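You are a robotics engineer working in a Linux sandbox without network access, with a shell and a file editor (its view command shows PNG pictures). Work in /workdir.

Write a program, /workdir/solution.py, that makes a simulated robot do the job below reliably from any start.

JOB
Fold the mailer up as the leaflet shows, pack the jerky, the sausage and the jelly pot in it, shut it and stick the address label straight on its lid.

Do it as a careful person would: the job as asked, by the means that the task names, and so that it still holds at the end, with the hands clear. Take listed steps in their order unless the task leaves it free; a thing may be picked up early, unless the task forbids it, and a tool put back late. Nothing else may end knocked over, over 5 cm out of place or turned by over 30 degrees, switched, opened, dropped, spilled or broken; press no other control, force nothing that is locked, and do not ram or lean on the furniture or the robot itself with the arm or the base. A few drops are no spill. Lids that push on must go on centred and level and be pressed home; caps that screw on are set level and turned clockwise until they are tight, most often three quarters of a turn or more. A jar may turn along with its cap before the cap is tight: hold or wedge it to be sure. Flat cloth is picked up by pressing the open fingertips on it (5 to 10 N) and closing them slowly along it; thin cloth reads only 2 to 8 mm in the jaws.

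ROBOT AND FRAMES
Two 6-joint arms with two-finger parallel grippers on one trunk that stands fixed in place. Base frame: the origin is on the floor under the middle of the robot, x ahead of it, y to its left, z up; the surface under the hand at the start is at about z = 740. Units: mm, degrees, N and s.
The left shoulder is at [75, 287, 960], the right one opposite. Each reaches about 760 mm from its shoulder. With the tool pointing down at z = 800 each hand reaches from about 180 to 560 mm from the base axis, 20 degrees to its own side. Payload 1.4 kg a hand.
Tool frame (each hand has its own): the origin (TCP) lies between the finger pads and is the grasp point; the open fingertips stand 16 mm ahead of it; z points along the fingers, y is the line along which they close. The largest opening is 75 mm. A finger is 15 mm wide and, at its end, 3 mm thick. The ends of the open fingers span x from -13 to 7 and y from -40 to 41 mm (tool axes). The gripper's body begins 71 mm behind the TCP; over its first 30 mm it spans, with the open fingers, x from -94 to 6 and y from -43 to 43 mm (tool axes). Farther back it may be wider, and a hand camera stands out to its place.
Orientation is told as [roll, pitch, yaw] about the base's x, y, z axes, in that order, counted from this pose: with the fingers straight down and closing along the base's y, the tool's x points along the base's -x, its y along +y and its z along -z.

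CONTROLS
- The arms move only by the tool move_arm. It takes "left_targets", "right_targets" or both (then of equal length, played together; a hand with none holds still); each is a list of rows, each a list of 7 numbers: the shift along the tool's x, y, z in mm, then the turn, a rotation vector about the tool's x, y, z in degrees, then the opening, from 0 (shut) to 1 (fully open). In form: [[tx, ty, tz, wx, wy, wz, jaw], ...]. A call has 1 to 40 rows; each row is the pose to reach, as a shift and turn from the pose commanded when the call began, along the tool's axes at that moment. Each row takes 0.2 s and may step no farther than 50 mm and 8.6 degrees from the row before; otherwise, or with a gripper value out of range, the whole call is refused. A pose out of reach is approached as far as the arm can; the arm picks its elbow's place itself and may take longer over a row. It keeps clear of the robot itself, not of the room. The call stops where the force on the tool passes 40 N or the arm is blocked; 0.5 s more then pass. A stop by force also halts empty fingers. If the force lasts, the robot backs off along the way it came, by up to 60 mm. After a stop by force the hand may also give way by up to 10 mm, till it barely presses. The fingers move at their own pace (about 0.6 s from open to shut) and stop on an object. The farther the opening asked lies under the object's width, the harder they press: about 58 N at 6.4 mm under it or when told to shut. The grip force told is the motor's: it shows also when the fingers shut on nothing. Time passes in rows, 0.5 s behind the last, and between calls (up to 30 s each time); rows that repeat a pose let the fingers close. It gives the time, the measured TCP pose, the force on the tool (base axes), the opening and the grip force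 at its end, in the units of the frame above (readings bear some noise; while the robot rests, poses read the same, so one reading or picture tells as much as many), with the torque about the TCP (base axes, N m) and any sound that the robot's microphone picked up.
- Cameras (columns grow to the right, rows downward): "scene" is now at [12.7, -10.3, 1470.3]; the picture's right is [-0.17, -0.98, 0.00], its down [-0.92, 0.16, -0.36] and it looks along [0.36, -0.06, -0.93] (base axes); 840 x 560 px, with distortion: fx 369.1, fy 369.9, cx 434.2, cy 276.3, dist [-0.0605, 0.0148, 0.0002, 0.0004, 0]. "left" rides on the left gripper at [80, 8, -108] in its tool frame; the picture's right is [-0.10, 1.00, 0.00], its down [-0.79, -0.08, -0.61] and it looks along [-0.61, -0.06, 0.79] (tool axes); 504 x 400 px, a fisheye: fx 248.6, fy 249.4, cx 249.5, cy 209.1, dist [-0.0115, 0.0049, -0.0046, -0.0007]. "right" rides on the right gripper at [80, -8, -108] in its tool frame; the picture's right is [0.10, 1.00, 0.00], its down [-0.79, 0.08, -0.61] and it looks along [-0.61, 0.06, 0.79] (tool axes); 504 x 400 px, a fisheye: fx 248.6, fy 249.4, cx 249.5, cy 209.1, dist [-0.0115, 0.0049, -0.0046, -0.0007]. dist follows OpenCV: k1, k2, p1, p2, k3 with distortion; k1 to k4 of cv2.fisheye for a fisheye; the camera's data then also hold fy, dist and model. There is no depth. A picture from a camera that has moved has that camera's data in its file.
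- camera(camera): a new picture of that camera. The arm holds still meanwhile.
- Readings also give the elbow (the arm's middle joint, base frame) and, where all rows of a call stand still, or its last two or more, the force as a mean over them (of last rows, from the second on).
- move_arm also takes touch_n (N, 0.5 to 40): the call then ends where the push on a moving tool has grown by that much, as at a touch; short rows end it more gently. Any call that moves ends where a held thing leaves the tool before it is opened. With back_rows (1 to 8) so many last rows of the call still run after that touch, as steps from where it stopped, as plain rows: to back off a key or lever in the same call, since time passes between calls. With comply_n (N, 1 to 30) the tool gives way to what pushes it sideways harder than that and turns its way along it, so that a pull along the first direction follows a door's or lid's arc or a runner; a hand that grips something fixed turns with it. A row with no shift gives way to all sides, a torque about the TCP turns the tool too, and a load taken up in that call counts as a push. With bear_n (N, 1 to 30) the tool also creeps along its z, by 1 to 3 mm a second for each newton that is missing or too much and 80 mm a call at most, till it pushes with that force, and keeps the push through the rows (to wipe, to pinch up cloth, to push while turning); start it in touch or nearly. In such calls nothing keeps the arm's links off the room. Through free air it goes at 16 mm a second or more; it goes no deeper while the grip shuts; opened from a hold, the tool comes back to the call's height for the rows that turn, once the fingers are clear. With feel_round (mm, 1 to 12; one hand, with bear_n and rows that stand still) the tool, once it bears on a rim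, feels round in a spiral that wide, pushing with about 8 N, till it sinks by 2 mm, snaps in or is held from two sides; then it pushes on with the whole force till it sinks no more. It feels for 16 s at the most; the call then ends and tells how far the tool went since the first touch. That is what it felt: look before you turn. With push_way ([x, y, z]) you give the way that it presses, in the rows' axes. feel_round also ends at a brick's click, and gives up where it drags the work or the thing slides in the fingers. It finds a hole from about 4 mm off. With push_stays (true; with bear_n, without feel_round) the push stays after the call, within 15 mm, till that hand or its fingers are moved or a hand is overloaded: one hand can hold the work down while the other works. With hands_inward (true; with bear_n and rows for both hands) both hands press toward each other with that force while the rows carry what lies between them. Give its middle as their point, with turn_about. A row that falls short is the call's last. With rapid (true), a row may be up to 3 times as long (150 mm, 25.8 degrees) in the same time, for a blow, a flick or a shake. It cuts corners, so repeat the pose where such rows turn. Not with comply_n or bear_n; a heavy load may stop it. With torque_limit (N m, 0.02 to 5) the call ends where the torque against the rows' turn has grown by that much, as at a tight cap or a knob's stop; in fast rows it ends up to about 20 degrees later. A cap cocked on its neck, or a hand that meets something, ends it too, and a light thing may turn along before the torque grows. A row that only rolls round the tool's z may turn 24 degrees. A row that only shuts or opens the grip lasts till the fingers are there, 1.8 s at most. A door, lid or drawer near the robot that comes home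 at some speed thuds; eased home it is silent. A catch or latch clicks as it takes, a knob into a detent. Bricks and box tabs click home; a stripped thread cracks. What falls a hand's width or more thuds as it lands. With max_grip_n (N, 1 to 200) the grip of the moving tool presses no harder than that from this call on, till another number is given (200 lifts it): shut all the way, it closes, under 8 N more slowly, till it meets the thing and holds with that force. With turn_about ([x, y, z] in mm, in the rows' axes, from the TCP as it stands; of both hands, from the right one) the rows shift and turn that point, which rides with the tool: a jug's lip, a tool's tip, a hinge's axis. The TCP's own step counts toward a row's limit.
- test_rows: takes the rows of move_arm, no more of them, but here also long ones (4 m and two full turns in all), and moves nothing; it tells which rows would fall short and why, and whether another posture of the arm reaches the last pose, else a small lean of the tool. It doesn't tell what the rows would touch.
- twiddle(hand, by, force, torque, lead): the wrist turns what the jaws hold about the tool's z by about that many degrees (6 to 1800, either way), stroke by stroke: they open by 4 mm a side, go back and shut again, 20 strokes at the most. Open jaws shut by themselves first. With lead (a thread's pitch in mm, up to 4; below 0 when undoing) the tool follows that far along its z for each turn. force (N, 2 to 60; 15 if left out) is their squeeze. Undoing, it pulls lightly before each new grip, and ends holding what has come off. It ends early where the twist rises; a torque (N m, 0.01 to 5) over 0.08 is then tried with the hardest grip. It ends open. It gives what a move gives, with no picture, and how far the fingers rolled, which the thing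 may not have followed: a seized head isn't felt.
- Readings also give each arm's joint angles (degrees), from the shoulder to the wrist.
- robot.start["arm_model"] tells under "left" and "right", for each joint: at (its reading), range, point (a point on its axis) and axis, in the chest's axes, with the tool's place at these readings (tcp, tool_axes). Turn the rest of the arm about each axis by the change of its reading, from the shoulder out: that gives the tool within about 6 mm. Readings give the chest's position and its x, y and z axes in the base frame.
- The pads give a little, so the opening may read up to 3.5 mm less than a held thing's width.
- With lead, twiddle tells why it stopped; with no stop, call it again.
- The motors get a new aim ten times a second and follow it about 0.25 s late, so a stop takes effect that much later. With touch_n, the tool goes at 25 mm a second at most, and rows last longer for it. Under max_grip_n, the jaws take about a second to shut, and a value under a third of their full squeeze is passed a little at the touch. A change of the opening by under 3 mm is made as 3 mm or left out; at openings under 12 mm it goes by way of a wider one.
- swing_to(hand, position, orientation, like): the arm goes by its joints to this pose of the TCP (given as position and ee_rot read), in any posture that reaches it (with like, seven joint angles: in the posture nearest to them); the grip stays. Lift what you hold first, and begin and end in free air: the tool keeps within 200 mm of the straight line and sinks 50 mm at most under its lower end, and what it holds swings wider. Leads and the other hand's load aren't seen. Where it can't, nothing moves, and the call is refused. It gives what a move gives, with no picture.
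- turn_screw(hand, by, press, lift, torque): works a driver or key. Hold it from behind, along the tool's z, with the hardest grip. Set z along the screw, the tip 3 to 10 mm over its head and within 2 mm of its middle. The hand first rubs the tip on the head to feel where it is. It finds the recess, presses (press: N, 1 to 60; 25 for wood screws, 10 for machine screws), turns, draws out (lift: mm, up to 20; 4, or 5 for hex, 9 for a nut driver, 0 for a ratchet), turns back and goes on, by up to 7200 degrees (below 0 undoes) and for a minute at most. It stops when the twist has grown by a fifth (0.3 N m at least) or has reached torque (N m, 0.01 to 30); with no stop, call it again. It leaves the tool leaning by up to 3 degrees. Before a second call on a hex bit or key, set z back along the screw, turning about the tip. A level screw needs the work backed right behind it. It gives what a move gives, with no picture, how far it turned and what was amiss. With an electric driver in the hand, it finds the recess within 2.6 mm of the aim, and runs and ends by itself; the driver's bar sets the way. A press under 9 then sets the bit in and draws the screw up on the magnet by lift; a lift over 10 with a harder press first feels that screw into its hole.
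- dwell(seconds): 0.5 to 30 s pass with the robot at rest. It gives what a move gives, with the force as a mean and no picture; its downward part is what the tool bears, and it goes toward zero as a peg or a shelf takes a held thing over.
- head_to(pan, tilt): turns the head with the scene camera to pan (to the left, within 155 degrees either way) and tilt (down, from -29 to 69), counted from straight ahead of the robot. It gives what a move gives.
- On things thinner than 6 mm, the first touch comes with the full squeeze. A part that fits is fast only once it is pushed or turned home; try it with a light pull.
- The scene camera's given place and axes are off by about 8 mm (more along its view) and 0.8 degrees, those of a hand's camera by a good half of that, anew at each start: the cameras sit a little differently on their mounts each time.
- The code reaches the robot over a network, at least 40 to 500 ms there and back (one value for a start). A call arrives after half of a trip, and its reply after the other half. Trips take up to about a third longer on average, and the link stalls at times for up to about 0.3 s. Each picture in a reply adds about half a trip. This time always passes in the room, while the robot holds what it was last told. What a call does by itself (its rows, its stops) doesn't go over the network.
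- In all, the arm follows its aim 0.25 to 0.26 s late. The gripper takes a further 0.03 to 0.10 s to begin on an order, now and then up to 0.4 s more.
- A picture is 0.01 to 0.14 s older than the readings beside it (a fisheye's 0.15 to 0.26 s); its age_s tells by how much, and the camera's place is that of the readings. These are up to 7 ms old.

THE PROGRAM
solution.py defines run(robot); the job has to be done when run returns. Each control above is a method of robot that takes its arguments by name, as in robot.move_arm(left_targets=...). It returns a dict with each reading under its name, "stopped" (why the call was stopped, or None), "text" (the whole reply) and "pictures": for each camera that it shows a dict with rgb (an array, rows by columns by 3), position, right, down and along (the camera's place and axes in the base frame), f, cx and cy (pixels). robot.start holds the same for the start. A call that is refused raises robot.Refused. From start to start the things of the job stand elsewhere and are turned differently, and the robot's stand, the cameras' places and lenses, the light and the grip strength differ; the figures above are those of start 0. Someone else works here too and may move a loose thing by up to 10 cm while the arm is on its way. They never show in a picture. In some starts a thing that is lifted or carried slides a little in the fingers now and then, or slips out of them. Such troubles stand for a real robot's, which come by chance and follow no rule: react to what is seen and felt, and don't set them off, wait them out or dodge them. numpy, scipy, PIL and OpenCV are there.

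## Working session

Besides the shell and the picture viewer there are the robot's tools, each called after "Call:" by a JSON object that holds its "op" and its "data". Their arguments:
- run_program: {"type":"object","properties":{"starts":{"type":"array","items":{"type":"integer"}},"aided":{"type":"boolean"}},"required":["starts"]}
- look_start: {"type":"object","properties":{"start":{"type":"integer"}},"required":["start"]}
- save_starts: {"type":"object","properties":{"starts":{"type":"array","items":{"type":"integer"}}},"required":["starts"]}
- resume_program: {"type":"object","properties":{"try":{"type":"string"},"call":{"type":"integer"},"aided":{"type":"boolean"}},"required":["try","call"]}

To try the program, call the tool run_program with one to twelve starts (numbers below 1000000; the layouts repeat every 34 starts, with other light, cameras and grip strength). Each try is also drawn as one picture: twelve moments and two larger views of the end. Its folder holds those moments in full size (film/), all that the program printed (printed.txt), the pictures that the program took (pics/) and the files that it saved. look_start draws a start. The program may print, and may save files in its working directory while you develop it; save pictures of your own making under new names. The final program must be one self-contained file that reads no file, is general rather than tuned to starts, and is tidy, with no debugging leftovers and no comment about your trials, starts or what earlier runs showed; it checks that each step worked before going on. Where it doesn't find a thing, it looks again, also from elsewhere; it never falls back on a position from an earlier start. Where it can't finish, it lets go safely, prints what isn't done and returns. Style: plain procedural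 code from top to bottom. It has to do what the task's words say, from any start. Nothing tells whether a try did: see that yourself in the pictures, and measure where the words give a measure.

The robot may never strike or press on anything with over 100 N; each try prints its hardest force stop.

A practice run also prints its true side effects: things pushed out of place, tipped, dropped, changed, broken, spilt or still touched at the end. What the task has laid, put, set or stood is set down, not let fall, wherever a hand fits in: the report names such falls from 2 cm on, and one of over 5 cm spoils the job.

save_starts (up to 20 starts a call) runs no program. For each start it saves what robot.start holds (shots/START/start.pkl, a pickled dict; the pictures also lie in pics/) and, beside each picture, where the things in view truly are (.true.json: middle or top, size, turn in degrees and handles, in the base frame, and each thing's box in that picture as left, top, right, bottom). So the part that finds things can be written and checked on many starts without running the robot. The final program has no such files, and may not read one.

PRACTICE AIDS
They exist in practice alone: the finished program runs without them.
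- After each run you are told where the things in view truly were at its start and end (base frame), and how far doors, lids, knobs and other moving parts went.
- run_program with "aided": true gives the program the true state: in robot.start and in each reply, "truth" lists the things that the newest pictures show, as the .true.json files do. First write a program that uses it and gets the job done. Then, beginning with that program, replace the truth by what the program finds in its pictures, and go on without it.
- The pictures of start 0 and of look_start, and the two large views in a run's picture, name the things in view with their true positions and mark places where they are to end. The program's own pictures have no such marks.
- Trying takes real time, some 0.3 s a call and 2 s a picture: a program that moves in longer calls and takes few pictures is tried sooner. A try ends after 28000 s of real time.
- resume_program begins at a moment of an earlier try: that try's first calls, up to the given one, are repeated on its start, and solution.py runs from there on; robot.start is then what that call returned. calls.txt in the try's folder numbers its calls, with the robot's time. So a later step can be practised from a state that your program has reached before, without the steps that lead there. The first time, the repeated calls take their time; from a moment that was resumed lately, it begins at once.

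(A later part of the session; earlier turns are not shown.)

Call:
{"op": "run_program", "data": {"starts": [3,7,9,12,19,25,30,1,5,16,29,33], "aided": true}}

```text
start 3: the program ran to its end; ended at 1235 s after 689 calls; force stops 0; side effects: none; picture: runs/111_start3/film.png
truly, at the start (base frame, mm): mailer middle [406.0, -239.0, 741.0], turned -20.0 degrees; jerky middle [511.0, 150.0, 750.0], turned 166.0 degrees; mailer inside top [408.0, -235.0, 743.0], turned -20.0 degrees; sausage middle [257.0, 82.0, 758.0], turned 158.0 degrees; jelly pot middle [482.0, 385.0, 759.0], turned 62.0 degrees; address label middle [361.0, -466.0, 815.0], turned -121.0 degrees; mailer left outer wall middle [279.0, -193.0, 741.0], turned to 0.0 degrees (shut 90.0, open 0.0); mailer left front ear middle [257.0, -286.0, 741.0], turned to -0.0 degrees (shut 90.0, open 0.0); mailer left wall top middle [243.0, -180.0, 741.0], turned to 0.0 degrees (shut 90.0, open 0.0); mailer front wall middle [374.0, -329.0, 741.0], turned to 0.0 degrees (shut 90.0, open 0.0); mailer left back ear middle [321.0, -108.0, 741.0], turned to 0.0 degrees (shut 90.0, open 0.0); mailer left inner wall middle [208.0, -168.0, 741.0], turned to 0.0 degrees (shut 90.0, open 0.0); mailer back wall middle [439.0, -149.0, 741.0], turned to -0.0 degrees (shut 90.0, open 0.0); mailer left lid wing middle [363.0, -20.0, 741.0], turned to 0.0 degrees (shut 90.0, open 0.0); mailer right outer wall middle [534.0, -285.0, 741.0], turned to 0.0 degrees (shut 90.0, open 0.0); mailer right front ear middle [492.0, -371.0, 741.0], turned to -0.0 degrees (shut 90.0, open 0.0)
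truly, at the end (base frame, mm): address label middle [472.0, -45.0, 810.0], turned -86.0 degrees; label feeder middle [396.0, -487.0, 777.0], turned -121.0 degrees; mailer right wall top middle [474.0, -117.0, 810.0], turned to 92.4 degrees (shut 90.0, open 0.0); mailer right outer wall middle [474.0, -121.0, 776.0], turned to 89.6 degrees (shut 90.0, open 0.0); mailer right inner wall middle [474.0, -114.0, 776.0], turned to 87.0 degrees (shut 90.0, open 0.0); mailer left wall top middle [464.0, 78.0, 810.0], turned to 94.2 degrees (shut 90.0, open 0.0); mailer left outer wall middle [464.0, 81.0, 776.0], turned to 89.6 degrees (shut 90.0, open 0.0); mailer left inner wall middle [464.0, 74.0, 776.0], turned to 85.2 degrees (shut 90.0, open 0.0); mailer front wall middle [407.0, -23.0, 776.0], turned to 89.6 degrees (shut 90.0, open 0.0); mailer lid middle [470.0, -20.0, 808.0], turned to 91.5 degrees (shut 90.0, open 0.0); mailer back wall middle [530.0, -17.0, 776.0], turned to 90.7 degrees (shut 90.0, open 0.0)
truly, parts that move: mailer left outer wall turns from 90 (shut) to 0 (open) degrees: 0 at the start, 0 to 90.3 on the way, 89.6 at the end; mailer left front ear turns from 90 (shut) to 0 (open) degrees: -0 at the start, -29.9 to 151.7 on the way, 89.5 at the end; mailer left wall top turns from 90 (shut) to 0 (open) degrees: 0 at the start, 0 to 99.4 on the way, 94.2 at the end; mailer front wall turns from 90 (shut) to 0 (open) degrees: 0 at the start, 0 to 147.5 on the way, 89.6 at the end; mailer left back ear turns from 90 (shut) to 0 (open) degrees: 0 at the start, -22.6 to 146.3 on the way, 89.5 at the end; mailer left inner wall turns from 90 (shut) to 0 (open) degrees: 0 at the start, 0 to 105.1 on the way, 85.2 at the end; mailer back wall turns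 from 90 (shut) to 0 (open) degrees: -0 at the start, -0 to 144.6 on the way, 90.7 at the end; mailer left lid wing turns from 90 (shut) to 0 (open) degrees: 0 at the start, -0.1 to 116.3 on the way, 89.1 at the end
0@0 1@51 2@94 3@121 4@182 5@244 6@270 7@333 8@394 9@437 10@496 11@517 12@535 13@553 14@574 15@590 16@639 17@689 real 1959s

start 7: the program ran to its end; ended at 1436 s after 736 calls; force stops 0; side effects: jerky was let fall 3 cm into its place; picture: runs/111_start7/film.png
truly, at the start (base frame, mm): mailer middle [341.0, -93.0, 741.0], turned -146.0 degrees; jerky middle [254.0, 141.0, 750.0], turned 149.0 degrees; mailer inside top [343.0, -96.0, 743.0], turned -146.0 degrees; sausage middle [542.0, 278.0, 758.0], turned -123.0 degrees; jelly pot middle [378.0, 250.0, 759.0], turned 4.0 degrees; address label middle [339.0, -471.0, 815.0], turned -78.0 degrees; mailer right outer wall middle [229.0, -169.0, 741.0], turned to -0.0 degrees (shut 90.0, open 0.0); mailer back wall middle [395.0, -172.0, 741.0], turned to -0.0 degrees (shut 90.0, open 0.0); mailer right back ear middle [291.0, -241.0, 741.0], turned to 0.0 degrees (shut 90.0, open 0.0); mailer right wall top middle [198.0, -190.0, 741.0], turned to 0.0 degrees (shut 90.0, open 0.0); mailer front wall middle [287.0, -14.0, 741.0], turned to 0.0 degrees (shut 90.0, open 0.0); mailer right front ear middle [184.0, -85.0, 741.0], turned to -0.0 degrees (shut 90.0, open 0.0); mailer right inner wall middle [167.0, -211.0, 741.0], turned to 0.0 degrees (shut 90.0, open 0.0); mailer lid middle [448.0, -250.0, 741.0], turned to -0.0 degrees (shut 90.0, open 0.0); mailer right lid wing middle [353.0, -315.0, 741.0], turned to 0.0 degrees (shut 90.0, open 0.0); mailer left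 outer wall middle [453.0, -16.0, 741.0], turned to 0.0 degrees (shut 90.0, open 0.0)
truly, at the end (base frame, mm): address label middle [474.0, -38.0, 810.0], turned -88.0 degrees; label feeder middle [379.0, -463.0, 777.0], turned -78.0 degrees; mailer right wall top middle [478.0, -111.0, 810.0], turned to 91.8 degrees (shut 90.0, open 0.0); mailer right outer wall middle [478.0, -114.0, 776.0], turned to 89.6 degrees (shut 90.0, open 0.0); mailer right inner wall middle [478.0, -107.0, 776.0], turned to 87.6 degrees (shut 90.0, open 0.0); mailer left wall top middle [470.0, 84.0, 810.0], turned to 94.6 degrees (shut 90.0, open 0.0); mailer left outer wall middle [470.0, 88.0, 776.0], turned to 89.6 degrees (shut 90.0, open 0.0); mailer left inner wall middle [470.0, 81.0, 776.0], turned to 84.8 degrees (shut 90.0, open 0.0); mailer front wall middle [413.0, -16.0, 776.0], turned to 89.6 degrees (shut 90.0, open 0.0); mailer lid middle [475.0, -13.0, 808.0], turned to 91.5 degrees (shut 90.0, open 0.0); leaflet middle [765.0, 363.0, 873.0], turned -119.0 degrees
truly, parts that move: mailer right outer wall turns from 90 (shut) to 0 (open) degrees: -0 at the start, -0 to 90.3 on the way, 89.6 at the end; mailer back wall turns from 90 (shut) to 0 (open) degrees: -0 at the start, -0 to 144.6 on the way, 90.6 at the end; mailer right back ear turns from 90 (shut) to 0 (open) degrees: 0 at the start, -22.4 to 143.5 on the way, 89.5 at the end; mailer right wall top turns from 90 (shut) to 0 (open) degrees: 0 at the start, 0 to 97.6 on the way, 91.8 at the end; mailer front wall turns from 90 (shut) to 0 (open) degrees: 0 at the start, 0 to 145.8 on the way, 89.6 at the end; mailer right front ear turns from 90 (shut) to 0 (open) degrees: -0 at the start, -25.8 to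 153.6 on the way, 89.5 at the end; mailer right inner wall turns from 90 (shut) to 0 (open) degrees: 0 at the start, 0 to 112.6 on the way, 87.6 at the end; mailer lid turns from 90 (shut) to 0 (open) degrees: -0 at the start, -53.6 to 91.5 on the way, 91.5 at the end
0@0 1@51 2@94 3@166 4@228 5@289 6@315 7@377 8@441 9@484 10@536 11@557 12@576 13@594 14@615 15@635 16@686 17@736 real 2170s

start 9: the program ran to its end; ended at 1255 s after 705 calls; force stops 0; side effects: none; picture: runs/111_start9/film.png
truly, at the start (base frame, mm): mailer middle [517.0, 17.0, 741.0], turned 119.0 degrees; jerky middle [211.0, 412.0, 750.0], turned 91.0 degrees; mailer inside top [514.0, 15.0, 743.0], turned 119.0 degrees; sausage middle [387.0, 369.0, 758.0], turned -44.0 degrees; jelly pot middle [311.0, 542.0, 759.0], turned -69.0 degrees; address label middle [492.0, -268.0, 815.0], turned -111.0 degrees; label feeder middle [530.0, -282.0, 777.0], turned -111.0 degrees; mailer left lid wing middle [408.0, -178.0, 741.0], turned to 0.0 degrees (shut 90.0, open 0.0); mailer tuck flap middle [272.0, -122.0, 741.0], turned to -0.0 degrees (shut 90.0, open 0.0); mailer lid middle [351.0, -77.0, 741.0], turned to -0.0 degrees (shut 90.0, open 0.0); mailer left back ear middle [496.0, -139.0, 741.0], turned to 0.0 degrees (shut 90.0, open 0.0); mailer back wall middle [433.0, -31.0, 741.0], turned to -0.0 degrees (shut 90.0, open 0.0); mailer left inner wall middle [621.0, -167.0, 741.0], turned to 0.0 degrees (shut 90.0, open 0.0); mailer left wall top middle [602.0, -134.0, 741.0], turned to 0.0 degrees (shut 90.0, open 0.0); mailer left outer wall middle [584.0, -101.0, 741.0], turned to 0.0 degrees (shut 90.0, open 0.0)
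truly, at the end (base frame, mm): address label middle [484.0, 32.0, 810.0], turned -87.0 degrees; label feeder middle [530.0, -282.0, 777.0], turned -111.0 degrees; mailer left wall top middle [473.0, 156.0, 810.0], turned to 94.6 degrees (shut 90.0, open 0.0); mailer left outer wall middle [473.0, 159.0, 776.0], turned to 89.6 degrees (shut 90.0, open 0.0); mailer left inner wall middle [474.0, 152.0, 776.0], turned to 84.7 degrees (shut 90.0, open 0.0); mailer lid middle [478.0, 58.0, 808.0], turned to 91.5 degrees (shut 90.0, open 0.0); mailer front wall middle [416.0, 56.0, 776.0], turned to 89.5 degrees (shut 90.0, open 0.0); mailer right wall top middle [481.0, -39.0, 810.0], turned to 93.6 degrees (shut 90.0, open 0.0); mailer right outer wall middle [482.0, -43.0, 776.0], turned to 89.6 degrees (shut 90.0, open 0.0); mailer right inner wall middle [481.0, -35.0, 776.0], turned to 85.8 degrees (shut 90.0, open 0.0); mailer back wall middle [538.0, 61.0, 776.0], turned to 90.7 degrees (shut 90.0, open 0.0); leaflet middle [769.0, 306.0, 873.0], turned -82.0 degrees
truly, parts that move: mailer left lid wing turns from 90 (shut) to 0 (open) degrees: 0 at the start, 0 to 117.8 on the way, 89.1 at the end; mailer tuck flap turns from 90 (shut) to 0 (open) degrees: -0 at the start, -1.3 to 121.1 on the way, 88.5 at the end; mailer lid turns from 90 (shut) to 0 (open) degrees: -0 at the start, -61.1 to 91.5 on the way, 91.5 at the end; mailer left back ear turns from 90 (shut) to 0 (open) degrees: 0 at the start, -32.4 to 145.6 on the way, 89.5 at the end; mailer back wall turns from 90 (shut) to 0 (open) degrees: -0 at the start, -0 to 148.1 on the way, 90.7 at the end; mailer left inner wall turns from 90 (shut) to 0 (open) degrees: 0 at the start, 0 to 103.3 on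 the way, 84.7 at the end; mailer left wall top turns from 90 (shut) to 0 (open) degrees: 0 at the start, -0.1 to 99.4 on the way, 94.6 at the end; mailer left outer wall turns from 90 (shut) to 0 (open) degrees: 0 at the start, 0 to 90.3 on the way, 89.6 at the end
0@0 1@51 2@68 3@113 4@175 5@238 6@264 7@327 8@384 9@440 10@500 11@521 12@547 13@565 14@586 15@606 16@655 17@705 real 1929s

start 12: the program ran to its end; ended at 1403 s after 714 calls; force stops 0; side effects: none; picture: runs/111_start12/film.png
truly, at the start (base frame, mm): mailer middle [392.0, -57.0, 741.0], turned -109.0 degrees; jerky middle [659.0, 124.0, 750.0], turned -161.0 degrees; mailer inside top [396.0, -59.0, 743.0], turned -109.0 degrees; sausage middle [517.0, 198.0, 758.0], turned 127.0 degrees; jelly pot middle [395.0, 390.0, 759.0], turned -150.0 degrees; address label middle [561.0, -358.0, 815.0], turned -128.0 degrees; mailer right front ear middle [262.0, -145.0, 741.0], turned to -0.0 degrees (shut 90.0, open 0.0); mailer right outer wall middle [348.0, -186.0, 741.0], turned to 0.0 degrees (shut 90.0, open 0.0); mailer right wall top middle [335.0, -221.0, 741.0], turned to 0.0 degrees (shut 90.0, open 0.0); mailer left front ear middle [343.0, 92.0, 741.0], turned to -0.0 degrees (shut 90.0, open 0.0); mailer front wall middle [302.0, -26.0, 741.0], turned to 0.0 degrees (shut 90.0, open 0.0); mailer right inner wall middle [323.0, -257.0, 741.0], turned to 0.0 degrees (shut 90.0, open 0.0); mailer left inner wall middle [461.0, 142.0, 741.0], turned to 0.0 degrees (shut 90.0, open 0.0); mailer left wall top middle [449.0, 106.0, 741.0], turned to 0.0 degrees (shut 90.0, open 0.0); mailer left outer wall middle [436.0, 71.0, 741.0], turned to 0.0 degrees (shut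 90.0, open 0.0); mailer right back ear middle [441.0, -207.0, 741.0], turned to 0.0 degrees (shut 90.0, open 0.0)
truly, at the end (base frame, mm): address label middle [478.0, -41.0, 810.0], turned -87.0 degrees; label feeder middle [593.0, -384.0, 777.0], turned -128.0 degrees; mailer right wall top middle [478.0, -113.0, 810.0], turned to 93.6 degrees (shut 90.0, open 0.0); mailer left wall top middle [468.0, 82.0, 810.0], turned to 94.3 degrees (shut 90.0, open 0.0); mailer right outer wall middle [478.0, -116.0, 776.0], turned to 89.6 degrees (shut 90.0, open 0.0); mailer right inner wall middle [477.0, -109.0, 776.0], turned to 85.8 degrees (shut 90.0, open 0.0); mailer left outer wall middle [468.0, 86.0, 776.0], turned to 89.6 degrees (shut 90.0, open 0.0); mailer left inner wall middle [469.0, 78.0, 776.0], turned to 85.1 degrees (shut 90.0, open 0.0); mailer front wall middle [411.0, -18.0, 776.0], turned to 89.4 degrees (shut 90.0, open 0.0); mailer lid middle [474.0, -15.0, 808.0], turned to 91.4 degrees (shut 90.0, open 0.0); mailer back wall middle [534.0, -12.0, 776.0], turned to 90.8 degrees (shut 90.0, open 0.0)
truly, parts that move: mailer right front ear turns from 90 (shut) to 0 (open) degrees: -0 at the start, -27.7 to 150.5 on the way, 89.5 at the end; mailer right outer wall turns from 90 (shut) to 0 (open) degrees: 0 at the start, 0 to 90.3 on the way, 89.6 at the end; mailer right wall top turns from 90 (shut) to 0 (open) degrees: 0 at the start, 0 to 95.4 on the way, 93.6 at the end; mailer left front ear turns from 90 (shut) to 0 (open) degrees: -0 at the start, -27.7 to 149.6 on the way, 89.5 at the end; mailer front wall turns from 90 (shut) to 0 (open) degrees: 0 at the start, 0 to 146.4 on the way, 89.4 at the end; mailer right inner wall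 turns from 90 (shut) to 0 (open) degrees: 0 at the start, 0 to 110.2 on the way, 85.8 at the end; mailer left inner wall turns from 90 (shut) to 0 (open) degrees: 0 at the start, 0 to 103.6 on the way, 85.1 at the end; mailer left wall top turns from 90 (shut) to 0 (open) degrees: 0 at the start, 0 to 99.4 on the way, 94.3 at the end
0@0 1@51 2@94 3@139 4@198 5@260 6@286 7@348 8@406 9@462 10@515 11@536 12@554 13@572 14@593 15@613 16@664 17@714 real 2096s

start 19: the program ran to its end; ended at 1523 s after 737 calls; force stops 0; side effects: none; picture: runs/111_start19/film.png
truly, at the start (base frame, mm): mailer middle [299.0, -160.0, 741.0], turned -83.0 degrees; jerky middle [367.0, 378.0, 750.0], turned -77.0 degrees; mailer inside top [303.0, -160.0, 743.0], turned -83.0 degrees; sausage middle [497.0, 127.0, 758.0], turned 16.0 degrees; jelly pot middle [233.0, 139.0, 759.0], turned -4.0 degrees; address label middle [449.0, -499.0, 815.0], turned -66.0 degrees; mailer back wall middle [394.0, -149.0, 741.0], turned to -0.0 degrees (shut 90.0, open 0.0); mailer right outer wall middle [314.0, -295.0, 741.0], turned to 0.0 degrees (shut 90.0, open 0.0); mailer right back ear middle [407.0, -274.0, 741.0], turned to 0.0 degrees (shut 90.0, open 0.0); mailer right wall top middle [319.0, -333.0, 741.0], turned to 0.0 degrees (shut 90.0, open 0.0); mailer front wall middle [203.0, -171.0, 741.0], turned to 0.0 degrees (shut 90.0, open 0.0); mailer right front ear middle [219.0, -296.0, 741.0], turned to -0.0 degrees (shut 90.0, open 0.0); mailer left inner wall middle [274.0, 49.0, 741.0], turned to 0.0 degrees (shut 90.0, open 0.0); mailer right inner wall middle [323.0, -370.0, 741.0], turned to 0.0 degrees (shut 90.0, open 0.0); mailer left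 wall top middle [279.0, 12.0, 741.0], turned to 0.0 degrees (shut 90.0, open 0.0); mailer lid middle [488.0, -138.0, 741.0], turned to -0.0 degrees (shut 90.0, open 0.0)
truly, at the end (base frame, mm): address label middle [471.0, -47.0, 810.0], turned -87.0 degrees; label feeder middle [487.0, -482.0, 777.0], turned -66.0 degrees; mailer right wall top middle [473.0, -120.0, 810.0], turned to 93.6 degrees (shut 90.0, open 0.0); mailer right outer wall middle [473.0, -124.0, 776.0], turned to 89.6 degrees (shut 90.0, open 0.0); mailer right inner wall middle [473.0, -116.0, 776.0], turned to 85.8 degrees (shut 90.0, open 0.0); mailer left wall top middle [463.0, 75.0, 810.0], turned to 94.6 degrees (shut 90.0, open 0.0); mailer left outer wall middle [463.0, 78.0, 776.0], turned to 89.6 degrees (shut 90.0, open 0.0); mailer left inner wall middle [463.0, 71.0, 776.0], turned to 84.8 degrees (shut 90.0, open 0.0); mailer front wall middle [406.0, -26.0, 776.0], turned to 89.4 degrees (shut 90.0, open 0.0); mailer lid middle [469.0, -23.0, 808.0], turned to 91.4 degrees (shut 90.0, open 0.0); mailer back wall middle [529.0, -20.0, 776.0], turned to 90.8 degrees (shut 90.0, open 0.0)
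truly, parts that move: mailer back wall turns from 90 (shut) to 0 (open) degrees: -0 at the start, -0 to 145.7 on the way, 90.8 at the end; mailer right outer wall turns from 90 (shut) to 0 (open) degrees: 0 at the start, 0 to 90.3 on the way, 89.6 at the end; mailer right back ear turns from 90 (shut) to 0 (open) degrees: 0 at the start, -25.6 to 147 on the way, 89.5 at the end; mailer right wall top turns from 90 (shut) to 0 (open) degrees: 0 at the start, 0 to 99.3 on the way, 93.6 at the end; mailer front wall turns from 90 (shut) to 0 (open) degrees: 0 at the start, 0 to 147.6 on the way, 89.4 at the end; mailer right front ear turns from 90 (shut) to 0 (open) degrees: -0 at the start, -30.1 to 152.9 on the way, 89.5 at the end; mailer left inner wall turns from 90 (shut) to 0 (open) degrees: 0 at the start, 0 to 104.3 on the way, 84.8 at the end; mailer right inner wall turns from 90 (shut) to 0 (open) degrees: 0 at the start, 0 to 112.5 on the way, 85.8 at the end
0@0 1@51 2@98 3@143 4@204 5@264 6@290 7@353 8@411 9@470 10@525 11@546 12@564 13@598 14@619 15@635 16@683 17@737 real 2275s

start 25: the program ran to its end; ended at 1560 s after 710 calls; force stops 0; side effects: none; picture: runs/111_start25/film.png
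truly, at the start (base frame, mm): mailer middle [332.0, -70.0, 741.0], turned -97.0 degrees; jerky middle [567.0, 161.0, 750.0], turned -21.0 degrees; mailer inside top [336.0, -70.0, 743.0], turned -97.0 degrees; sausage middle [317.0, 194.0, 758.0], turned -168.0 degrees; jelly pot middle [538.0, 355.0, 759.0], turned 100.0 degrees; address label middle [381.0, -550.0, 815.0], turned -61.0 degrees; mailer left wall top middle [353.0, 102.0, 741.0], turned to 0.0 degrees (shut 90.0, open 0.0); mailer left inner wall middle [357.0, 139.0, 741.0], turned to 0.0 degrees (shut 90.0, open 0.0); mailer left outer wall middle [348.0, 65.0, 741.0], turned to 0.0 degrees (shut 90.0, open 0.0); mailer left front ear middle [253.0, 66.0, 741.0], turned to -0.0 degrees (shut 90.0, open 0.0); mailer right outer wall middle [316.0, -204.0, 741.0], turned to 0.0 degrees (shut 90.0, open 0.0); mailer front wall middle [237.0, -58.0, 741.0], turned to 0.0 degrees (shut 90.0, open 0.0); mailer right front ear middle [223.0, -183.0, 741.0], turned to -0.0 degrees (shut 90.0, open 0.0); mailer back wall middle [428.0, -81.0, 741.0], turned to -0.0 degrees (shut 90.0, open 0.0); mailer right wall top middle [311.0, -242.0, 741.0], turned to 0.0 degrees (shut 90.0, open 0.0); mailer right back ear middle [411.0, -205.0, 741.0], turned to 0.0 degrees (shut 90.0, open 0.0)
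truly, at the end (base frame, mm): address label middle [463.0, -53.0, 810.0], turned -87.0 degrees; label feeder middle [417.0, -530.0, 777.0], turned -61.0 degrees; mailer right wall top middle [467.0, -127.0, 810.0], turned to 93.0 degrees (shut 90.0, open 0.0); mailer right outer wall middle [467.0, -130.0, 776.0], turned to 89.6 degrees (shut 90.0, open 0.0); mailer right inner wall middle [467.0, -123.0, 776.0], turned to 86.4 degrees (shut 90.0, open 0.0); mailer left wall top middle [459.0, 68.0, 810.0], turned to 94.6 degrees (shut 90.0, open 0.0); mailer left outer wall middle [459.0, 72.0, 776.0], turned to 89.6 degrees (shut 90.0, open 0.0); mailer left inner wall middle [459.0, 65.0, 776.0], turned to 84.8 degrees (shut 90.0, open 0.0); mailer front wall middle [402.0, -32.0, 776.0], turned to 89.6 degrees (shut 90.0, open 0.0); mailer lid middle [464.0, -29.0, 808.0], turned to 91.5 degrees (shut 90.0, open 0.0)
truly, parts that move: mailer left wall top turns from 90 (shut) to 0 (open) degrees: 0 at the start, 0 to 99.4 on the way, 94.6 at the end; mailer left inner wall turns from 90 (shut) to 0 (open) degrees: 0 at the start, 0 to 105.8 on the way, 84.8 at the end; mailer left outer wall turns from 90 (shut) to 0 (open) degrees: 0 at the start, 0 to 90.4 on the way, 89.6 at the end; mailer left front ear turns from 90 (shut) to 0 (open) degrees: -0 at the start, -26.2 to 154.9 on the way, 89.5 at the end; mailer right outer wall turns from 90 (shut) to 0 (open) degrees: 0 at the start, 0 to 90.3 on the way, 89.6 at the end; mailer front wall turns from 90 (shut) to 0 (open) degrees: 0 at the start, 0 to 145.9 on the way, 89.6 at the end; mailer right front ear turns from 90 (shut) to 0 (open) degrees: -0 at the start, -26.2 to 154.3 on the way, 89.5 at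 the end; mailer back wall turns from 90 (shut) to 0 (open) degrees: -0 at the start, -0 to 145.6 on the way, 90.7 at the end
0@0 1@51 2@87 3@132 4@192 5@253 6@279 7@341 8@396 9@439 10@498 11@519 12@550 13@568 14@589 15@605 16@654 17@710 real 2292s

start 30: the program ran to its end; ended at 1634 s after 751 calls; force stops 0; side effects: none; picture: runs/111_start30/film.png
truly, at the start (base frame, mm): mailer middle [371.0, 23.0, 741.0], turned -133.0 degrees; jerky middle [276.0, 424.0, 750.0], turned -130.0 degrees; mailer inside top [374.0, 20.0, 743.0], turned -133.0 degrees; sausage middle [525.0, 344.0, 758.0], turned -144.0 degrees; jelly pot middle [234.0, 243.0, 759.0], turned -102.0 degrees; address label middle [241.0, -356.0, 815.0], turned -102.0 degrees; label feeder middle [281.0, -365.0, 777.0], turned -102.0 degrees; mailer left front ear middle [388.0, 179.0, 741.0], turned to -0.0 degrees (shut 90.0, open 0.0); mailer front wall middle [302.0, 88.0, 741.0], turned to 0.0 degrees (shut 90.0, open 0.0); mailer left outer wall middle [464.0, 122.0, 741.0], turned to 0.0 degrees (shut 90.0, open 0.0); mailer left wall top middle [490.0, 149.0, 741.0], turned to 0.0 degrees (shut 90.0, open 0.0); mailer left inner wall middle [515.0, 176.0, 741.0], turned to 0.0 degrees (shut 90.0, open 0.0); mailer right lid wing middle [432.0, -192.0, 741.0], turned to 0.0 degrees (shut 90.0, open 0.0); mailer right back ear middle [355.0, -133.0, 741.0], turned to 0.0 degrees (shut 90.0, open 0.0); mailer right front ear middle [217.0, -4.0, 741.0], turned to -0.0 degrees (shut 90.0, open 0.0); mailer right inner wall middle [228.0, -131.0, 741.0], turned to 0.0 degrees (shut 90.0, open 0.0)
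truly, at the end (base frame, mm): address label middle [472.0, -53.0, 820.0], turned -89.0 degrees; label feeder middle [283.0, -361.0, 777.0], turned -102.0 degrees; mailer right wall top middle [474.0, -124.0, 811.0], turned to 89.6 degrees (shut 90.0, open 0.0); mailer right lid wing middle [471.0, -117.0, 793.0], turned to 89.0 degrees (shut 90.0, open 0.0); mailer right outer wall middle [474.0, -128.0, 776.0], turned to 89.6 degrees (shut 90.0, open 0.0); mailer right inner wall middle [474.0, -121.0, 777.0], turned to 89.8 degrees (shut 90.0, open 0.0); mailer left wall top middle [474.0, 71.0, 810.0], turned to 94.6 degrees (shut 90.0, open 0.0); mailer left lid wing middle [471.0, 63.0, 793.0], turned to 89.0 degrees (shut 90.0, open 0.0); mailer left outer wall middle [474.0, 74.0, 776.0], turned to 89.6 degrees (shut 90.0, open 0.0); mailer left inner wall middle [474.0, 67.0, 776.0], turned to 84.7 degrees (shut 90.0, open 0.0); mailer tuck flap middle [415.0, -27.0, 795.0], turned to 97.2 degrees (shut 90.0, open 0.0); mailer lid middle [474.0, -27.0, 818.0], turned to 81.5 degrees (shut 90.0, open 0.0); mailer front wall middle [412.0, -27.0, 776.0], turned to 89.7 degrees (shut 90.0, open 0.0); leaflet middle [750.0, 291.0, 873.0], turned -86.0 degrees; mailer back wall middle [535.0, -27.0, 776.0], turned to 91.1 degrees (shut 90.0, open 0.0)
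truly, parts that move: mailer left front ear turns from 90 (shut) to 0 (open) degrees: -0 at the start, -22.9 to 153.1 on the way, 89.6 at the end; mailer front wall turns from 90 (shut) to 0 (open) degrees: 0 at the start, 0 to 144.7 on the way, 89.7 at the end; mailer left outer wall turns from 90 (shut) to 0 (open) degrees: 0 at the start, 0 to 90.3 on the way, 89.6 at the end; mailer left wall top turns from 90 (shut) to 0 (open) degrees: 0 at the start, 0 to 99.3 on the way, 94.6 at the end; mailer left inner wall turns from 90 (shut) to 0 (open) degrees: 0 at the start, 0 to 106.6 on the way, 84.7 at the end; mailer right lid wing turns from 90 (shut) to 0 (open) degrees: 0 at the start, 0 to 117 on the way, 89 at the end; mailer right back ear turns from 90 (shut) to 0 (open) degrees: 0 at the start, -19.3 to 146.2 on the way, 89.5 at the end; mailer right front ear turns from 90 (shut) to 0 (open) degrees: -0 at the start, -22.9 to 149.5 on the way, 89.5 at the end
0@0 1@51 2@81 3@135 4@198 5@259 6@285 7@347 8@408 9@464 10@516 11@537 12@555 13@573 14@594 15@610 16@658 17@751 real 2408s

start 1: the program ran to its end; ended at 1348 s after 738 calls; force stops 0; side effects: none; picture: runs/111_start1/film.png
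truly, at the start (base frame, mm): mailer middle [407.0, -67.0, 741.0], turned -122.0 degrees; jerky middle [589.0, 204.0, 750.0], turned -125.0 degrees; mailer inside top [410.0, -69.0, 743.0], turned -122.0 degrees; sausage middle [308.0, 225.0, 758.0], turned 81.0 degrees; jelly pot middle [452.0, 274.0, 759.0], turned -110.0 degrees; address label middle [477.0, -474.0, 815.0], turned -83.0 degrees; mailer right front ear middle [260.0, -122.0, 741.0], turned to -0.0 degrees (shut 90.0, open 0.0); mailer right outer wall middle [335.0, -181.0, 741.0], turned to 0.0 degrees (shut 90.0, open 0.0); mailer front wall middle [326.0, -16.0, 741.0], turned to 0.0 degrees (shut 90.0, open 0.0); mailer right wall top middle [315.0, -213.0, 741.0], turned to 0.0 degrees (shut 90.0, open 0.0); mailer right inner wall middle [295.0, -245.0, 741.0], turned to 0.0 degrees (shut 90.0, open 0.0); mailer right back ear middle [421.0, -223.0, 741.0], turned to 0.0 degrees (shut 90.0, open 0.0); mailer back wall middle [488.0, -118.0, 741.0], turned to -0.0 degrees (shut 90.0, open 0.0); mailer left front ear middle [394.0, 90.0, 741.0], turned to -0.0 degrees (shut 90.0, open 0.0); mailer left outer wall middle [479.0, 48.0, 741.0], turned to 0.0 degrees (shut 90.0, open 0.0); mailer right lid wing middle [507.0, -266.0, 741.0], turned to 0.0 degrees (shut 90.0, open 0.0)
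truly, at the end (base frame, mm): address label middle [491.0, -45.0, 810.0], turned -87.0 degrees; label feeder middle [517.0, -470.0, 777.0], turned -83.0 degrees; mailer right wall top middle [485.0, -119.0, 811.0], turned to 86.8 degrees (shut 90.0, open 0.0); mailer right outer wall middle [486.0, -122.0, 776.0], turned to 89.6 degrees (shut 90.0, open 0.0); mailer right inner wall middle [485.0, -115.0, 777.0], turned to 92.6 degrees (shut 90.0, open 0.0); mailer left wall top middle [475.0, 76.0, 810.0], turned to 94.7 degrees (shut 90.0, open 0.0); mailer left outer wall middle [475.0, 80.0, 776.0], turned to 89.6 degrees (shut 90.0, open 0.0); mailer left inner wall middle [475.0, 73.0, 776.0], turned to 84.7 degrees (shut 90.0, open 0.0); mailer front wall middle [419.0, -24.0, 776.0], turned to 89.5 degrees (shut 90.0, open 0.0); mailer lid middle [481.0, -21.0, 808.0], turned to 91.5 degrees (shut 90.0, open 0.0); mailer back wall middle [541.0, -18.0, 776.0], turned to 90.7 degrees (shut 90.0, open 0.0)
truly, parts that move: mailer right front ear turns from 90 (shut) to 0 (open) degrees: -0 at the start, -24.6 to 148.9 on the way, 89.5 at the end; mailer right outer wall turns from 90 (shut) to 0 (open) degrees: 0 at the start, 0 to 90.3 on the way, 89.6 at the end; mailer front wall turns from 90 (shut) to 0 (open) degrees: 0 at the start, 0 to 145.3 on the way, 89.5 at the end; mailer right wall top turns from 90 (shut) to 0 (open) degrees: 0 at the start, 0 to 87.1 on the way, 86.8 at the end; mailer right inner wall turns from 90 (shut) to 0 (open) degrees: 0 at the start, 0 to 110.7 on the way, 92.6 at the end; mailer right back ear turns from 90 (shut) to 0 (open) degrees: 0 at the start, -13.6 to 147.1 on the way, 89.5 at the end; mailer back wall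 turns from 90 (shut) to 0 (open) degrees: -0 at the start, -0 to 141.5 on the way, 90.7 at the end; mailer left front ear turns from 90 (shut) to 0 (open) degrees: -0 at the start, -24.6 to 153.3 on the way, 89.5 at the end
0@0 1@51 2@98 3@143 4@207 5@269 6@295 7@357 8@421 9@464 10@518 11@539 12@557 13@595 14@616 15@636 16@684 17@738 real 2073s

start 5: the program ran to its end; ended at 1708 s after 826 calls; force stops 0; side effects: none; picture: runs/111_start5/film.png
truly, at the start (base frame, mm): mailer middle [406.0, -83.0, 741.0], turned -65.0 degrees; jerky middle [456.0, 217.0, 750.0], turned 117.0 degrees; mailer inside top [410.0, -81.0, 743.0], turned -65.0 degrees; sausage middle [351.0, 306.0, 758.0], turned 87.0 degrees; jelly pot middle [439.0, 452.0, 759.0], turned -22.0 degrees; address label middle [381.0, -388.0, 815.0], turned -119.0 degrees; mailer front wall middle [319.0, -123.0, 741.0], turned to 0.0 degrees (shut 90.0, open 0.0); mailer left inner wall middle [318.0, 108.0, 741.0], turned to 0.0 degrees (shut 90.0, open 0.0); mailer left wall top middle [333.0, 75.0, 741.0], turned to 0.0 degrees (shut 90.0, open 0.0); mailer left front ear middle [268.0, -9.0, 741.0], turned to -0.0 degrees (shut 90.0, open 0.0); mailer right front ear middle [372.0, -236.0, 741.0], turned to -0.0 degrees (shut 90.0, open 0.0); mailer left outer wall middle [349.0, 40.0, 741.0], turned to 0.0 degrees (shut 90.0, open 0.0); mailer left back ear middle [440.0, 70.0, 741.0], turned to 0.0 degrees (shut 90.0, open 0.0); mailer right outer wall middle [463.0, -206.0, 741.0], turned to 0.0 degrees (shut 90.0, open 0.0); mailer left lid wing middle [531.0, 102.0, 741.0], turned to 0.0 degrees (shut 90.0, open 0.0); mailer back wall middle [493.0, -43.0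, 741.0], turned to -0.0 degrees (shut 90.0, open 0.0)
truly, at the end (base frame, mm): address label middle [486.0, -44.0, 811.0], turned -91.0 degrees; label feeder middle [417.0, -408.0, 777.0], turned -119.0 degrees; mailer right wall top middle [470.0, -117.0, 810.0], turned to 93.3 degrees (shut 90.0, open 0.0); mailer right outer wall middle [470.0, -120.0, 776.0], turned to 89.6 degrees (shut 90.0, open 0.0); mailer right inner wall middle [470.0, -113.0, 776.0], turned to 86.1 degrees (shut 90.0, open 0.0); mailer left wall top middle [471.0, 78.0, 810.0], turned to 94.7 degrees (shut 90.0, open 0.0); mailer left outer wall middle [472.0, 82.0, 776.0], turned to 89.6 degrees (shut 90.0, open 0.0); mailer left inner wall middle [471.0, 74.0, 776.0], turned to 84.7 degrees (shut 90.0, open 0.0); mailer lid middle [471.0, -19.0, 808.0], turned to 91.5 degrees (shut 90.0, open 0.0); mailer front wall middle [409.0, -19.0, 776.0], turned to 89.4 degrees (shut 90.0, open 0.0); mailer tuck flap middle [412.0, -19.0, 775.0], turned to 88.1 degrees (shut 90.0, open 0.0); mailer back wall middle [532.0, -20.0, 776.0], turned to 90.7 degrees (shut 90.0, open 0.0)
truly, parts that move: mailer front wall turns from 90 (shut) to 0 (open) degrees: 0 at the start, 0 to 145.2 on the way, 89.4 at the end; mailer left inner wall turns from 90 (shut) to 0 (open) degrees: 0 at the start, 0 to 105.7 on the way, 84.7 at the end; mailer left wall top turns from 90 (shut) to 0 (open) degrees: 0 at the start, 0 to 99.3 on the way, 94.7 at the end; mailer left front ear turns from 90 (shut) to 0 (open) degrees: -0 at the start, -24.1 to 150.5 on the way, 89.6 at the end; mailer right front ear turns from 90 (shut) to 0 (open) degrees: -0 at the start, -24.1 to 148.5 on the way, 89.5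 at the end; mailer left outer wall turns from 90 (shut) to 0 (open) degrees: 0 at the start, 0 to 90.3 on the way, 89.6 at the end; mailer left back ear turns from 90 (shut) to 0 (open) degrees: 0 at the start, -25.1 to 154.6 on the way, 89.5 at the end; mailer right outer wall turns from 90 (shut) to 0 (open) degrees: 0 at the start, 0 to 90.3 on the way, 89.6 at the end
0@0 1@51 2@104 3@140 4@201 5@370 6@396 7@458 8@513 9@569 10@630 11@651 12@669 13@687 14@708 15@728 16@776 17@826 real 2421s

start 16: the program ran to its end; ended at 1398 s after 791 calls; force stops 0; side effects: none; picture: runs/111_start16/film.png
truly, at the start (base frame, mm): mailer middle [433.0, -11.0, 741.0], turned -104.0 degrees; jerky middle [623.0, 322.0, 750.0], turned -9.0 degrees; mailer inside top [436.0, -12.0, 743.0], turned -104.0 degrees; sausage middle [378.0, 249.0, 758.0], turned 102.0 degrees; jelly pot middle [588.0, 184.0, 759.0], turned 84.0 degrees; address label middle [551.0, -471.0, 815.0], turned -80.0 degrees; mailer right front ear middle [310.0, -109.0, 741.0], turned to -0.0 degrees (shut 90.0, open 0.0); mailer right wall top middle [389.0, -179.0, 741.0], turned to 0.0 degrees (shut 90.0, open 0.0); mailer right outer wall middle [399.0, -143.0, 741.0], turned to 0.0 degrees (shut 90.0, open 0.0); mailer right inner wall middle [380.0, -215.0, 741.0], turned to 0.0 degrees (shut 90.0, open 0.0); mailer front wall middle [340.0, 12.0, 741.0], turned to 0.0 degrees (shut 90.0, open 0.0); mailer right back ear middle [493.0, -156.0, 741.0], turned to 0.0 degrees (shut 90.0, open 0.0); mailer back wall middle [526.0, -35.0, 741.0], turned to -0.0 degrees (shut 90.0, open 0.0); mailer right lid wing middle [589.0, -171.0, 741.0], turned to 0.0 degrees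 (shut 90.0, open 0.0); mailer left front ear middle [372.0, 133.0, 741.0], turned to -0.0 degrees (shut 90.0, open 0.0); mailer left outer wall middle [466.0, 120.0, 741.0], turned to 0.0 degrees (shut 90.0, open 0.0)
truly, at the end (base frame, mm): address label middle [482.0, -63.0, 810.0], turned -86.0 degrees; mailer right wall top middle [483.0, -136.0, 811.0], turned to 88.8 degrees (shut 90.0, open 0.0); mailer right outer wall middle [484.0, -139.0, 776.0], turned to 89.6 degrees (shut 90.0, open 0.0); mailer right inner wall middle [483.0, -132.0, 777.0], turned to 90.6 degrees (shut 90.0, open 0.0); label feeder middle [592.0, -464.0, 777.0], turned -80.0 degrees; mailer left wall top middle [472.0, 59.0, 810.0], turned to 93.7 degrees (shut 90.0, open 0.0); mailer left outer wall middle [472.0, 62.0, 776.0], turned to 89.6 degrees (shut 90.0, open 0.0); mailer front wall middle [416.0, -42.0, 776.0], turned to 89.6 degrees (shut 90.0, open 0.0); mailer lid middle [478.0, -38.0, 808.0], turned to 91.4 degrees (shut 90.0, open 0.0); mailer left inner wall middle [472.0, 55.0, 776.0], turned to 85.7 degrees (shut 90.0, open 0.0); mailer back wall middle [539.0, -35.0, 776.0], turned to 90.8 degrees (shut 90.0, open 0.0)
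truly, parts that move: mailer right front ear turns from 90 (shut) to 0 (open) degrees: -0 at the start, -23.4 to 151.3 on the way, 89.5 at the end; mailer right wall top turns from 90 (shut) to 0 (open) degrees: 0 at the start, 0 to 98.7 on the way, 88.8 at the end; mailer right outer wall turns from 90 (shut) to 0 (open) degrees: 0 at the start, 0 to 90.3 on the way, 89.6 at the end; mailer right inner wall turns from 90 (shut) to 0 (open) degrees: 0 at the start, 0 to 110.3 on the way, 90.6 at the end; mailer front wall turns from 90 (shut) to 0 (open) degrees: 0 at the start, 0 to 144.9 on the way, 89.6 at the end; mailer right back ear turns from 90 (shut) to 0 (open) degrees: 0 at the start, -25 to 143.7 on the way, 89.5 at the end; mailer back wall turns from 90 (shut) to 0 (open) degrees: -0 at the start, -0 to 145.5 on the way, 90.8 at the end; mailer right lid wing turns from 90 (shut) to 0 (open) degrees: 0 at the start, 0 to 116.5 on the way, 89.1 at the end
0@0 1@51 2@107 3@197 4@256 5@317 6@356 7@418 8@476 9@519 10@576 11@597 12@628 13@646 14@667 15@683 16@731 17@791 real 2116s

start 29: the program ran to its end; ended at 996 s after 558 calls; force stops 1, the hardest at 40 N; side effects: parcel box right dust is still touched; parcel box left side is still touched; parcel box left roll is still touched; picture: runs/111_start29/film.png
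truly, at the start (base frame, mm): mailer middle [411.0, 31.0, 741.0], turned -69.0 degrees; jerky middle [549.0, 353.0, 750.0], turned 26.0 degrees; mailer inside top [415.0, 32.0, 743.0], turned -69.0 degrees; sausage middle [537.0, 462.0, 758.0], turned 24.0 degrees; jelly pot middle [286.0, 416.0, 759.0], turned 128.0 degrees; address label middle [557.0, -286.0, 815.0], turned -74.0 degrees; mailer left inner wall middle [337.0, 228.0, 741.0], turned to 0.0 degrees (shut 90.0, open 0.0); mailer left wall top middle [350.0, 193.0, 741.0], turned to 0.0 degrees (shut 90.0, open 0.0); mailer front wall middle [322.0, -3.0, 741.0], turned to 0.0 degrees (shut 90.0, open 0.0); mailer left outer wall middle [363.0, 158.0, 741.0], turned to 0.0 degrees (shut 90.0, open 0.0); mailer right front ear middle [367.0, -119.0, 741.0], turned to -0.0 degrees (shut 90.0, open 0.0); mailer left back ear middle [456.0, 181.0, 741.0], turned to 0.0 degrees (shut 90.0, open 0.0); mailer left front ear middle [279.0, 114.0, 741.0], turned to -0.0 degrees (shut 90.0, open 0.0); mailer right outer wall middle [459.0, -96.0, 741.0], turned to 0.0 degrees (shut 90.0, open 0.0); mailer right wall top middle [473.0, -131.0, 741.0], turned to 0.0 degrees (shut 90.0, open 0.0); mailer left lid wing middle [549.0, 206.0, 741.0], turned to 0.0 degrees (shut 90.0, open 0.0)
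truly, at the end (base frame, mm): mailer middle [272.0, -297.0, 839.0], turned -45.0 degrees; jerky middle [307.0, 544.0, 750.0], turned 70.0 degrees; mailer inside top [275.0, -294.0, 840.0], turned -45.0 degrees; sausage middle [449.0, 539.0, 758.0], turned -6.0 degrees; jelly pot middle [286.0, 416.0, 759.0], turned 128.0 degrees; address label middle [557.0, -286.0, 815.0], turned -74.0 degrees; mailer right lid wing middle [405.0, -321.0, 950.0], turned to 64.4 degrees (shut 90.0, open 0.0); mailer right wall top middle [354.0, -362.0, 900.0], turned to 70.1 degrees (shut 90.0, open 0.0); mailer right inner wall middle [344.0, -359.0, 868.0], turned to 105.7 degrees (shut 90.0, open 0.0); mailer right outer wall middle [349.0, -366.0, 865.0], turned to 89.6 degrees (shut 90.0, open 0.0); mailer right front ear middle [321.0, -390.0, 873.0], turned to 89.5 degrees (shut 90.0, open 0.0); mailer right back ear middle [374.0, -337.0, 860.0], turned to 89.5 degrees (shut 90.0, open 0.0); mailer lid middle [350.0, -233.0, 951.0], turned to -1.6 degrees (shut 90.0, open 0.0); mailer tuck flap middle [376.0, -218.0, 1037.0], turned to -1.2 degrees (shut 90.0, open 0.0); mailer front wall middle [233.0, -341.0, 884.0], turned to 83.2 degrees (shut 90.0, open 0.0); mailer back wall middle [324.0, -248.0, 862.0], turned to 83.0 degrees (shut 90.0, open 0.0)
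truly, parts that move: mailer left inner wall turns from 90 (shut) to 0 (open) degrees: 0 at the start, 0 to 0.2 on the way, 0.2 at the end; mailer left wall top turns from 90 (shut) to 0 (open) degrees: 0 at the start, 0 to 0.2 on the way, 0.2 at the end; mailer front wall turns from 90 (shut) to 0 (open) degrees: 0 at the start, 0 to 144 on the way, 83.2 at the end; mailer left outer wall turns from 90 (shut) to 0 (open) degrees: 0 at the start, -0.9 to 0.1 on the way, -0.3 at the end; mailer right front ear turns from 90 (shut) to 0 (open) degrees: -0 at the start, -21.1 to 149.2 on the way, 89.5 at the end; mailer left back ear turns from 90 (shut) to 0 (open) degrees: 0 at the start, -24.1 to 0 on the way, -10.5 at the end; mailer left front ear turns from 90 (shut) to 0 (open) degrees: -0 at the start, -21.1 to 0.1 on the way, -8.8 at the end; mailer right outer wall turns from 90 (shut) to 0 (open) degrees: 0 at the start, 0 to 90.4 on the way, 89.6 at the end
0@0 1@51 2@81 3@117 4@180 5@240 6@266 7@328 FAILURE the left hand did not get down to the floor of the mailer real 1542s

start 33: the program ran to its end; ended at 1336 s after 706 calls; force stops 0; side effects: none; picture: runs/111_start33/film.png
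truly, at the start (base frame, mm): mailer middle [284.0, 51.0, 741.0], turned -59.0 degrees; jerky middle [435.0, 460.0, 750.0], turned 138.0 degrees; mailer inside top [287.0, 53.0, 743.0], turned -59.0 degrees; sausage middle [249.0, 366.0, 758.0], turned -163.0 degrees; jelly pot middle [241.0, 473.0, 759.0], turned -139.0 degrees; address label middle [433.0, -346.0, 815.0], turned -117.0 degrees; mailer front wall middle [202.0, 1.0, 741.0], turned to 0.0 degrees (shut 90.0, open 0.0); mailer right outer wall middle [354.0, -65.0, 741.0], turned to 0.0 degrees (shut 90.0, open 0.0); mailer back wall middle [366.0, 100.0, 741.0], turned to -0.0 degrees (shut 90.0, open 0.0); mailer right front ear middle [268.0, -106.0, 741.0], turned to -0.0 degrees (shut 90.0, open 0.0); mailer right wall top middle [374.0, -98.0, 741.0], turned to 0.0 degrees (shut 90.0, open 0.0); mailer right back ear middle [430.0, -7.0, 741.0], turned to 0.0 degrees (shut 90.0, open 0.0); mailer left outer wall middle [213.0, 166.0, 741.0], turned to 0.0 degrees (shut 90.0, open 0.0); mailer left front ear middle [138.0, 108.0, 741.0], turned to -0.0 degrees (shut 90.0, open 0.0); mailer left back ear middle [300.0, 207.0, 741.0], turned to 0.0 degrees (shut 90.0, open 0.0); mailer right inner wall middle [393.0, -129.0, 741.0], turned to 0.0 degrees (shut 90.0, open 0.0)
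truly, at the end (base frame, mm): address label middle [474.0, -34.0, 810.0], turned -88.0 degrees; label feeder middle [470.0, -364.0, 777.0], turned -117.0 degrees; mailer right wall top middle [475.0, -106.0, 811.0], turned to 86.8 degrees (shut 90.0, open 0.0); mailer right outer wall middle [475.0, -110.0, 776.0], turned to 89.6 degrees (shut 90.0, open 0.0); mailer left wall top middle [465.0, 89.0, 810.0], turned to 94.4 degrees (shut 90.0, open 0.0); mailer right inner wall middle [475.0, -103.0, 777.0], turned to 92.5 degrees (shut 90.0, open 0.0); mailer left outer wall middle [465.0, 92.0, 776.0], turned to 89.6 degrees (shut 90.0, open 0.0); mailer left inner wall middle [465.0, 85.0, 776.0], turned to 85.0 degrees (shut 90.0, open 0.0); mailer left lid wing middle [466.0, 81.0, 782.0], turned to 89.1 degrees (shut 90.0, open 0.0); mailer front wall middle [408.0, -12.0, 776.0], turned to 89.5 degrees (shut 90.0, open 0.0); mailer tuck flap middle [411.0, -12.0, 775.0], turned to 88.1 degrees (shut 90.0, open 0.0); mailer lid middle [471.0, -9.0, 808.0], turned to 91.5 degrees (shut 90.0, open 0.0); mailer back wall middle [531.0, -6.0, 776.0], turned to 90.7 degrees (shut 90.0, open 0.0)
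truly, parts that move: mailer front wall turns from 90 (shut) to 0 (open) degrees: 0 at the start, 0 to 144.5 on the way, 89.5 at the end; mailer right outer wall turns from 90 (shut) to 0 (open) degrees: 0 at the start, 0 to 90.3 on the way, 89.6 at the end; mailer back wall turns from 90 (shut) to 0 (open) degrees: -0 at the start, -0 to 142.9 on the way, 90.7 at the end; mailer right front ear turns from 90 (shut) to 0 (open) degrees: -0 at the start, -22.2 to 151.4 on the way, 89.5 at the end; mailer right wall top turns from 90 (shut) to 0 (open) degrees: 0 at the start, 0 to 87.1 on the way, 86.8 at the end; mailer right back ear turns from 90 (shut) to 0 (open) degrees: 0 at the start, -17.9 to 143.6 on the way, 89.5 at the end; mailer left outer wall turns from 90 (shut) to 0 (open) degrees: 0 at the start, 0 to 90.2 on the way, 89.6 at the end; mailer left front ear turns from 90 (shut) to 0 (open) degrees: -0 at the start, -22.2 to 153.3 on the way, 89.5 at the end
0@0 1@51 2@68 3@104 4@164 5@228 6@254 7@316 8@386 9@442 10@499 11@533 12@551 13@569 14@590 15@606 16@656 17@706 real 2049s
```

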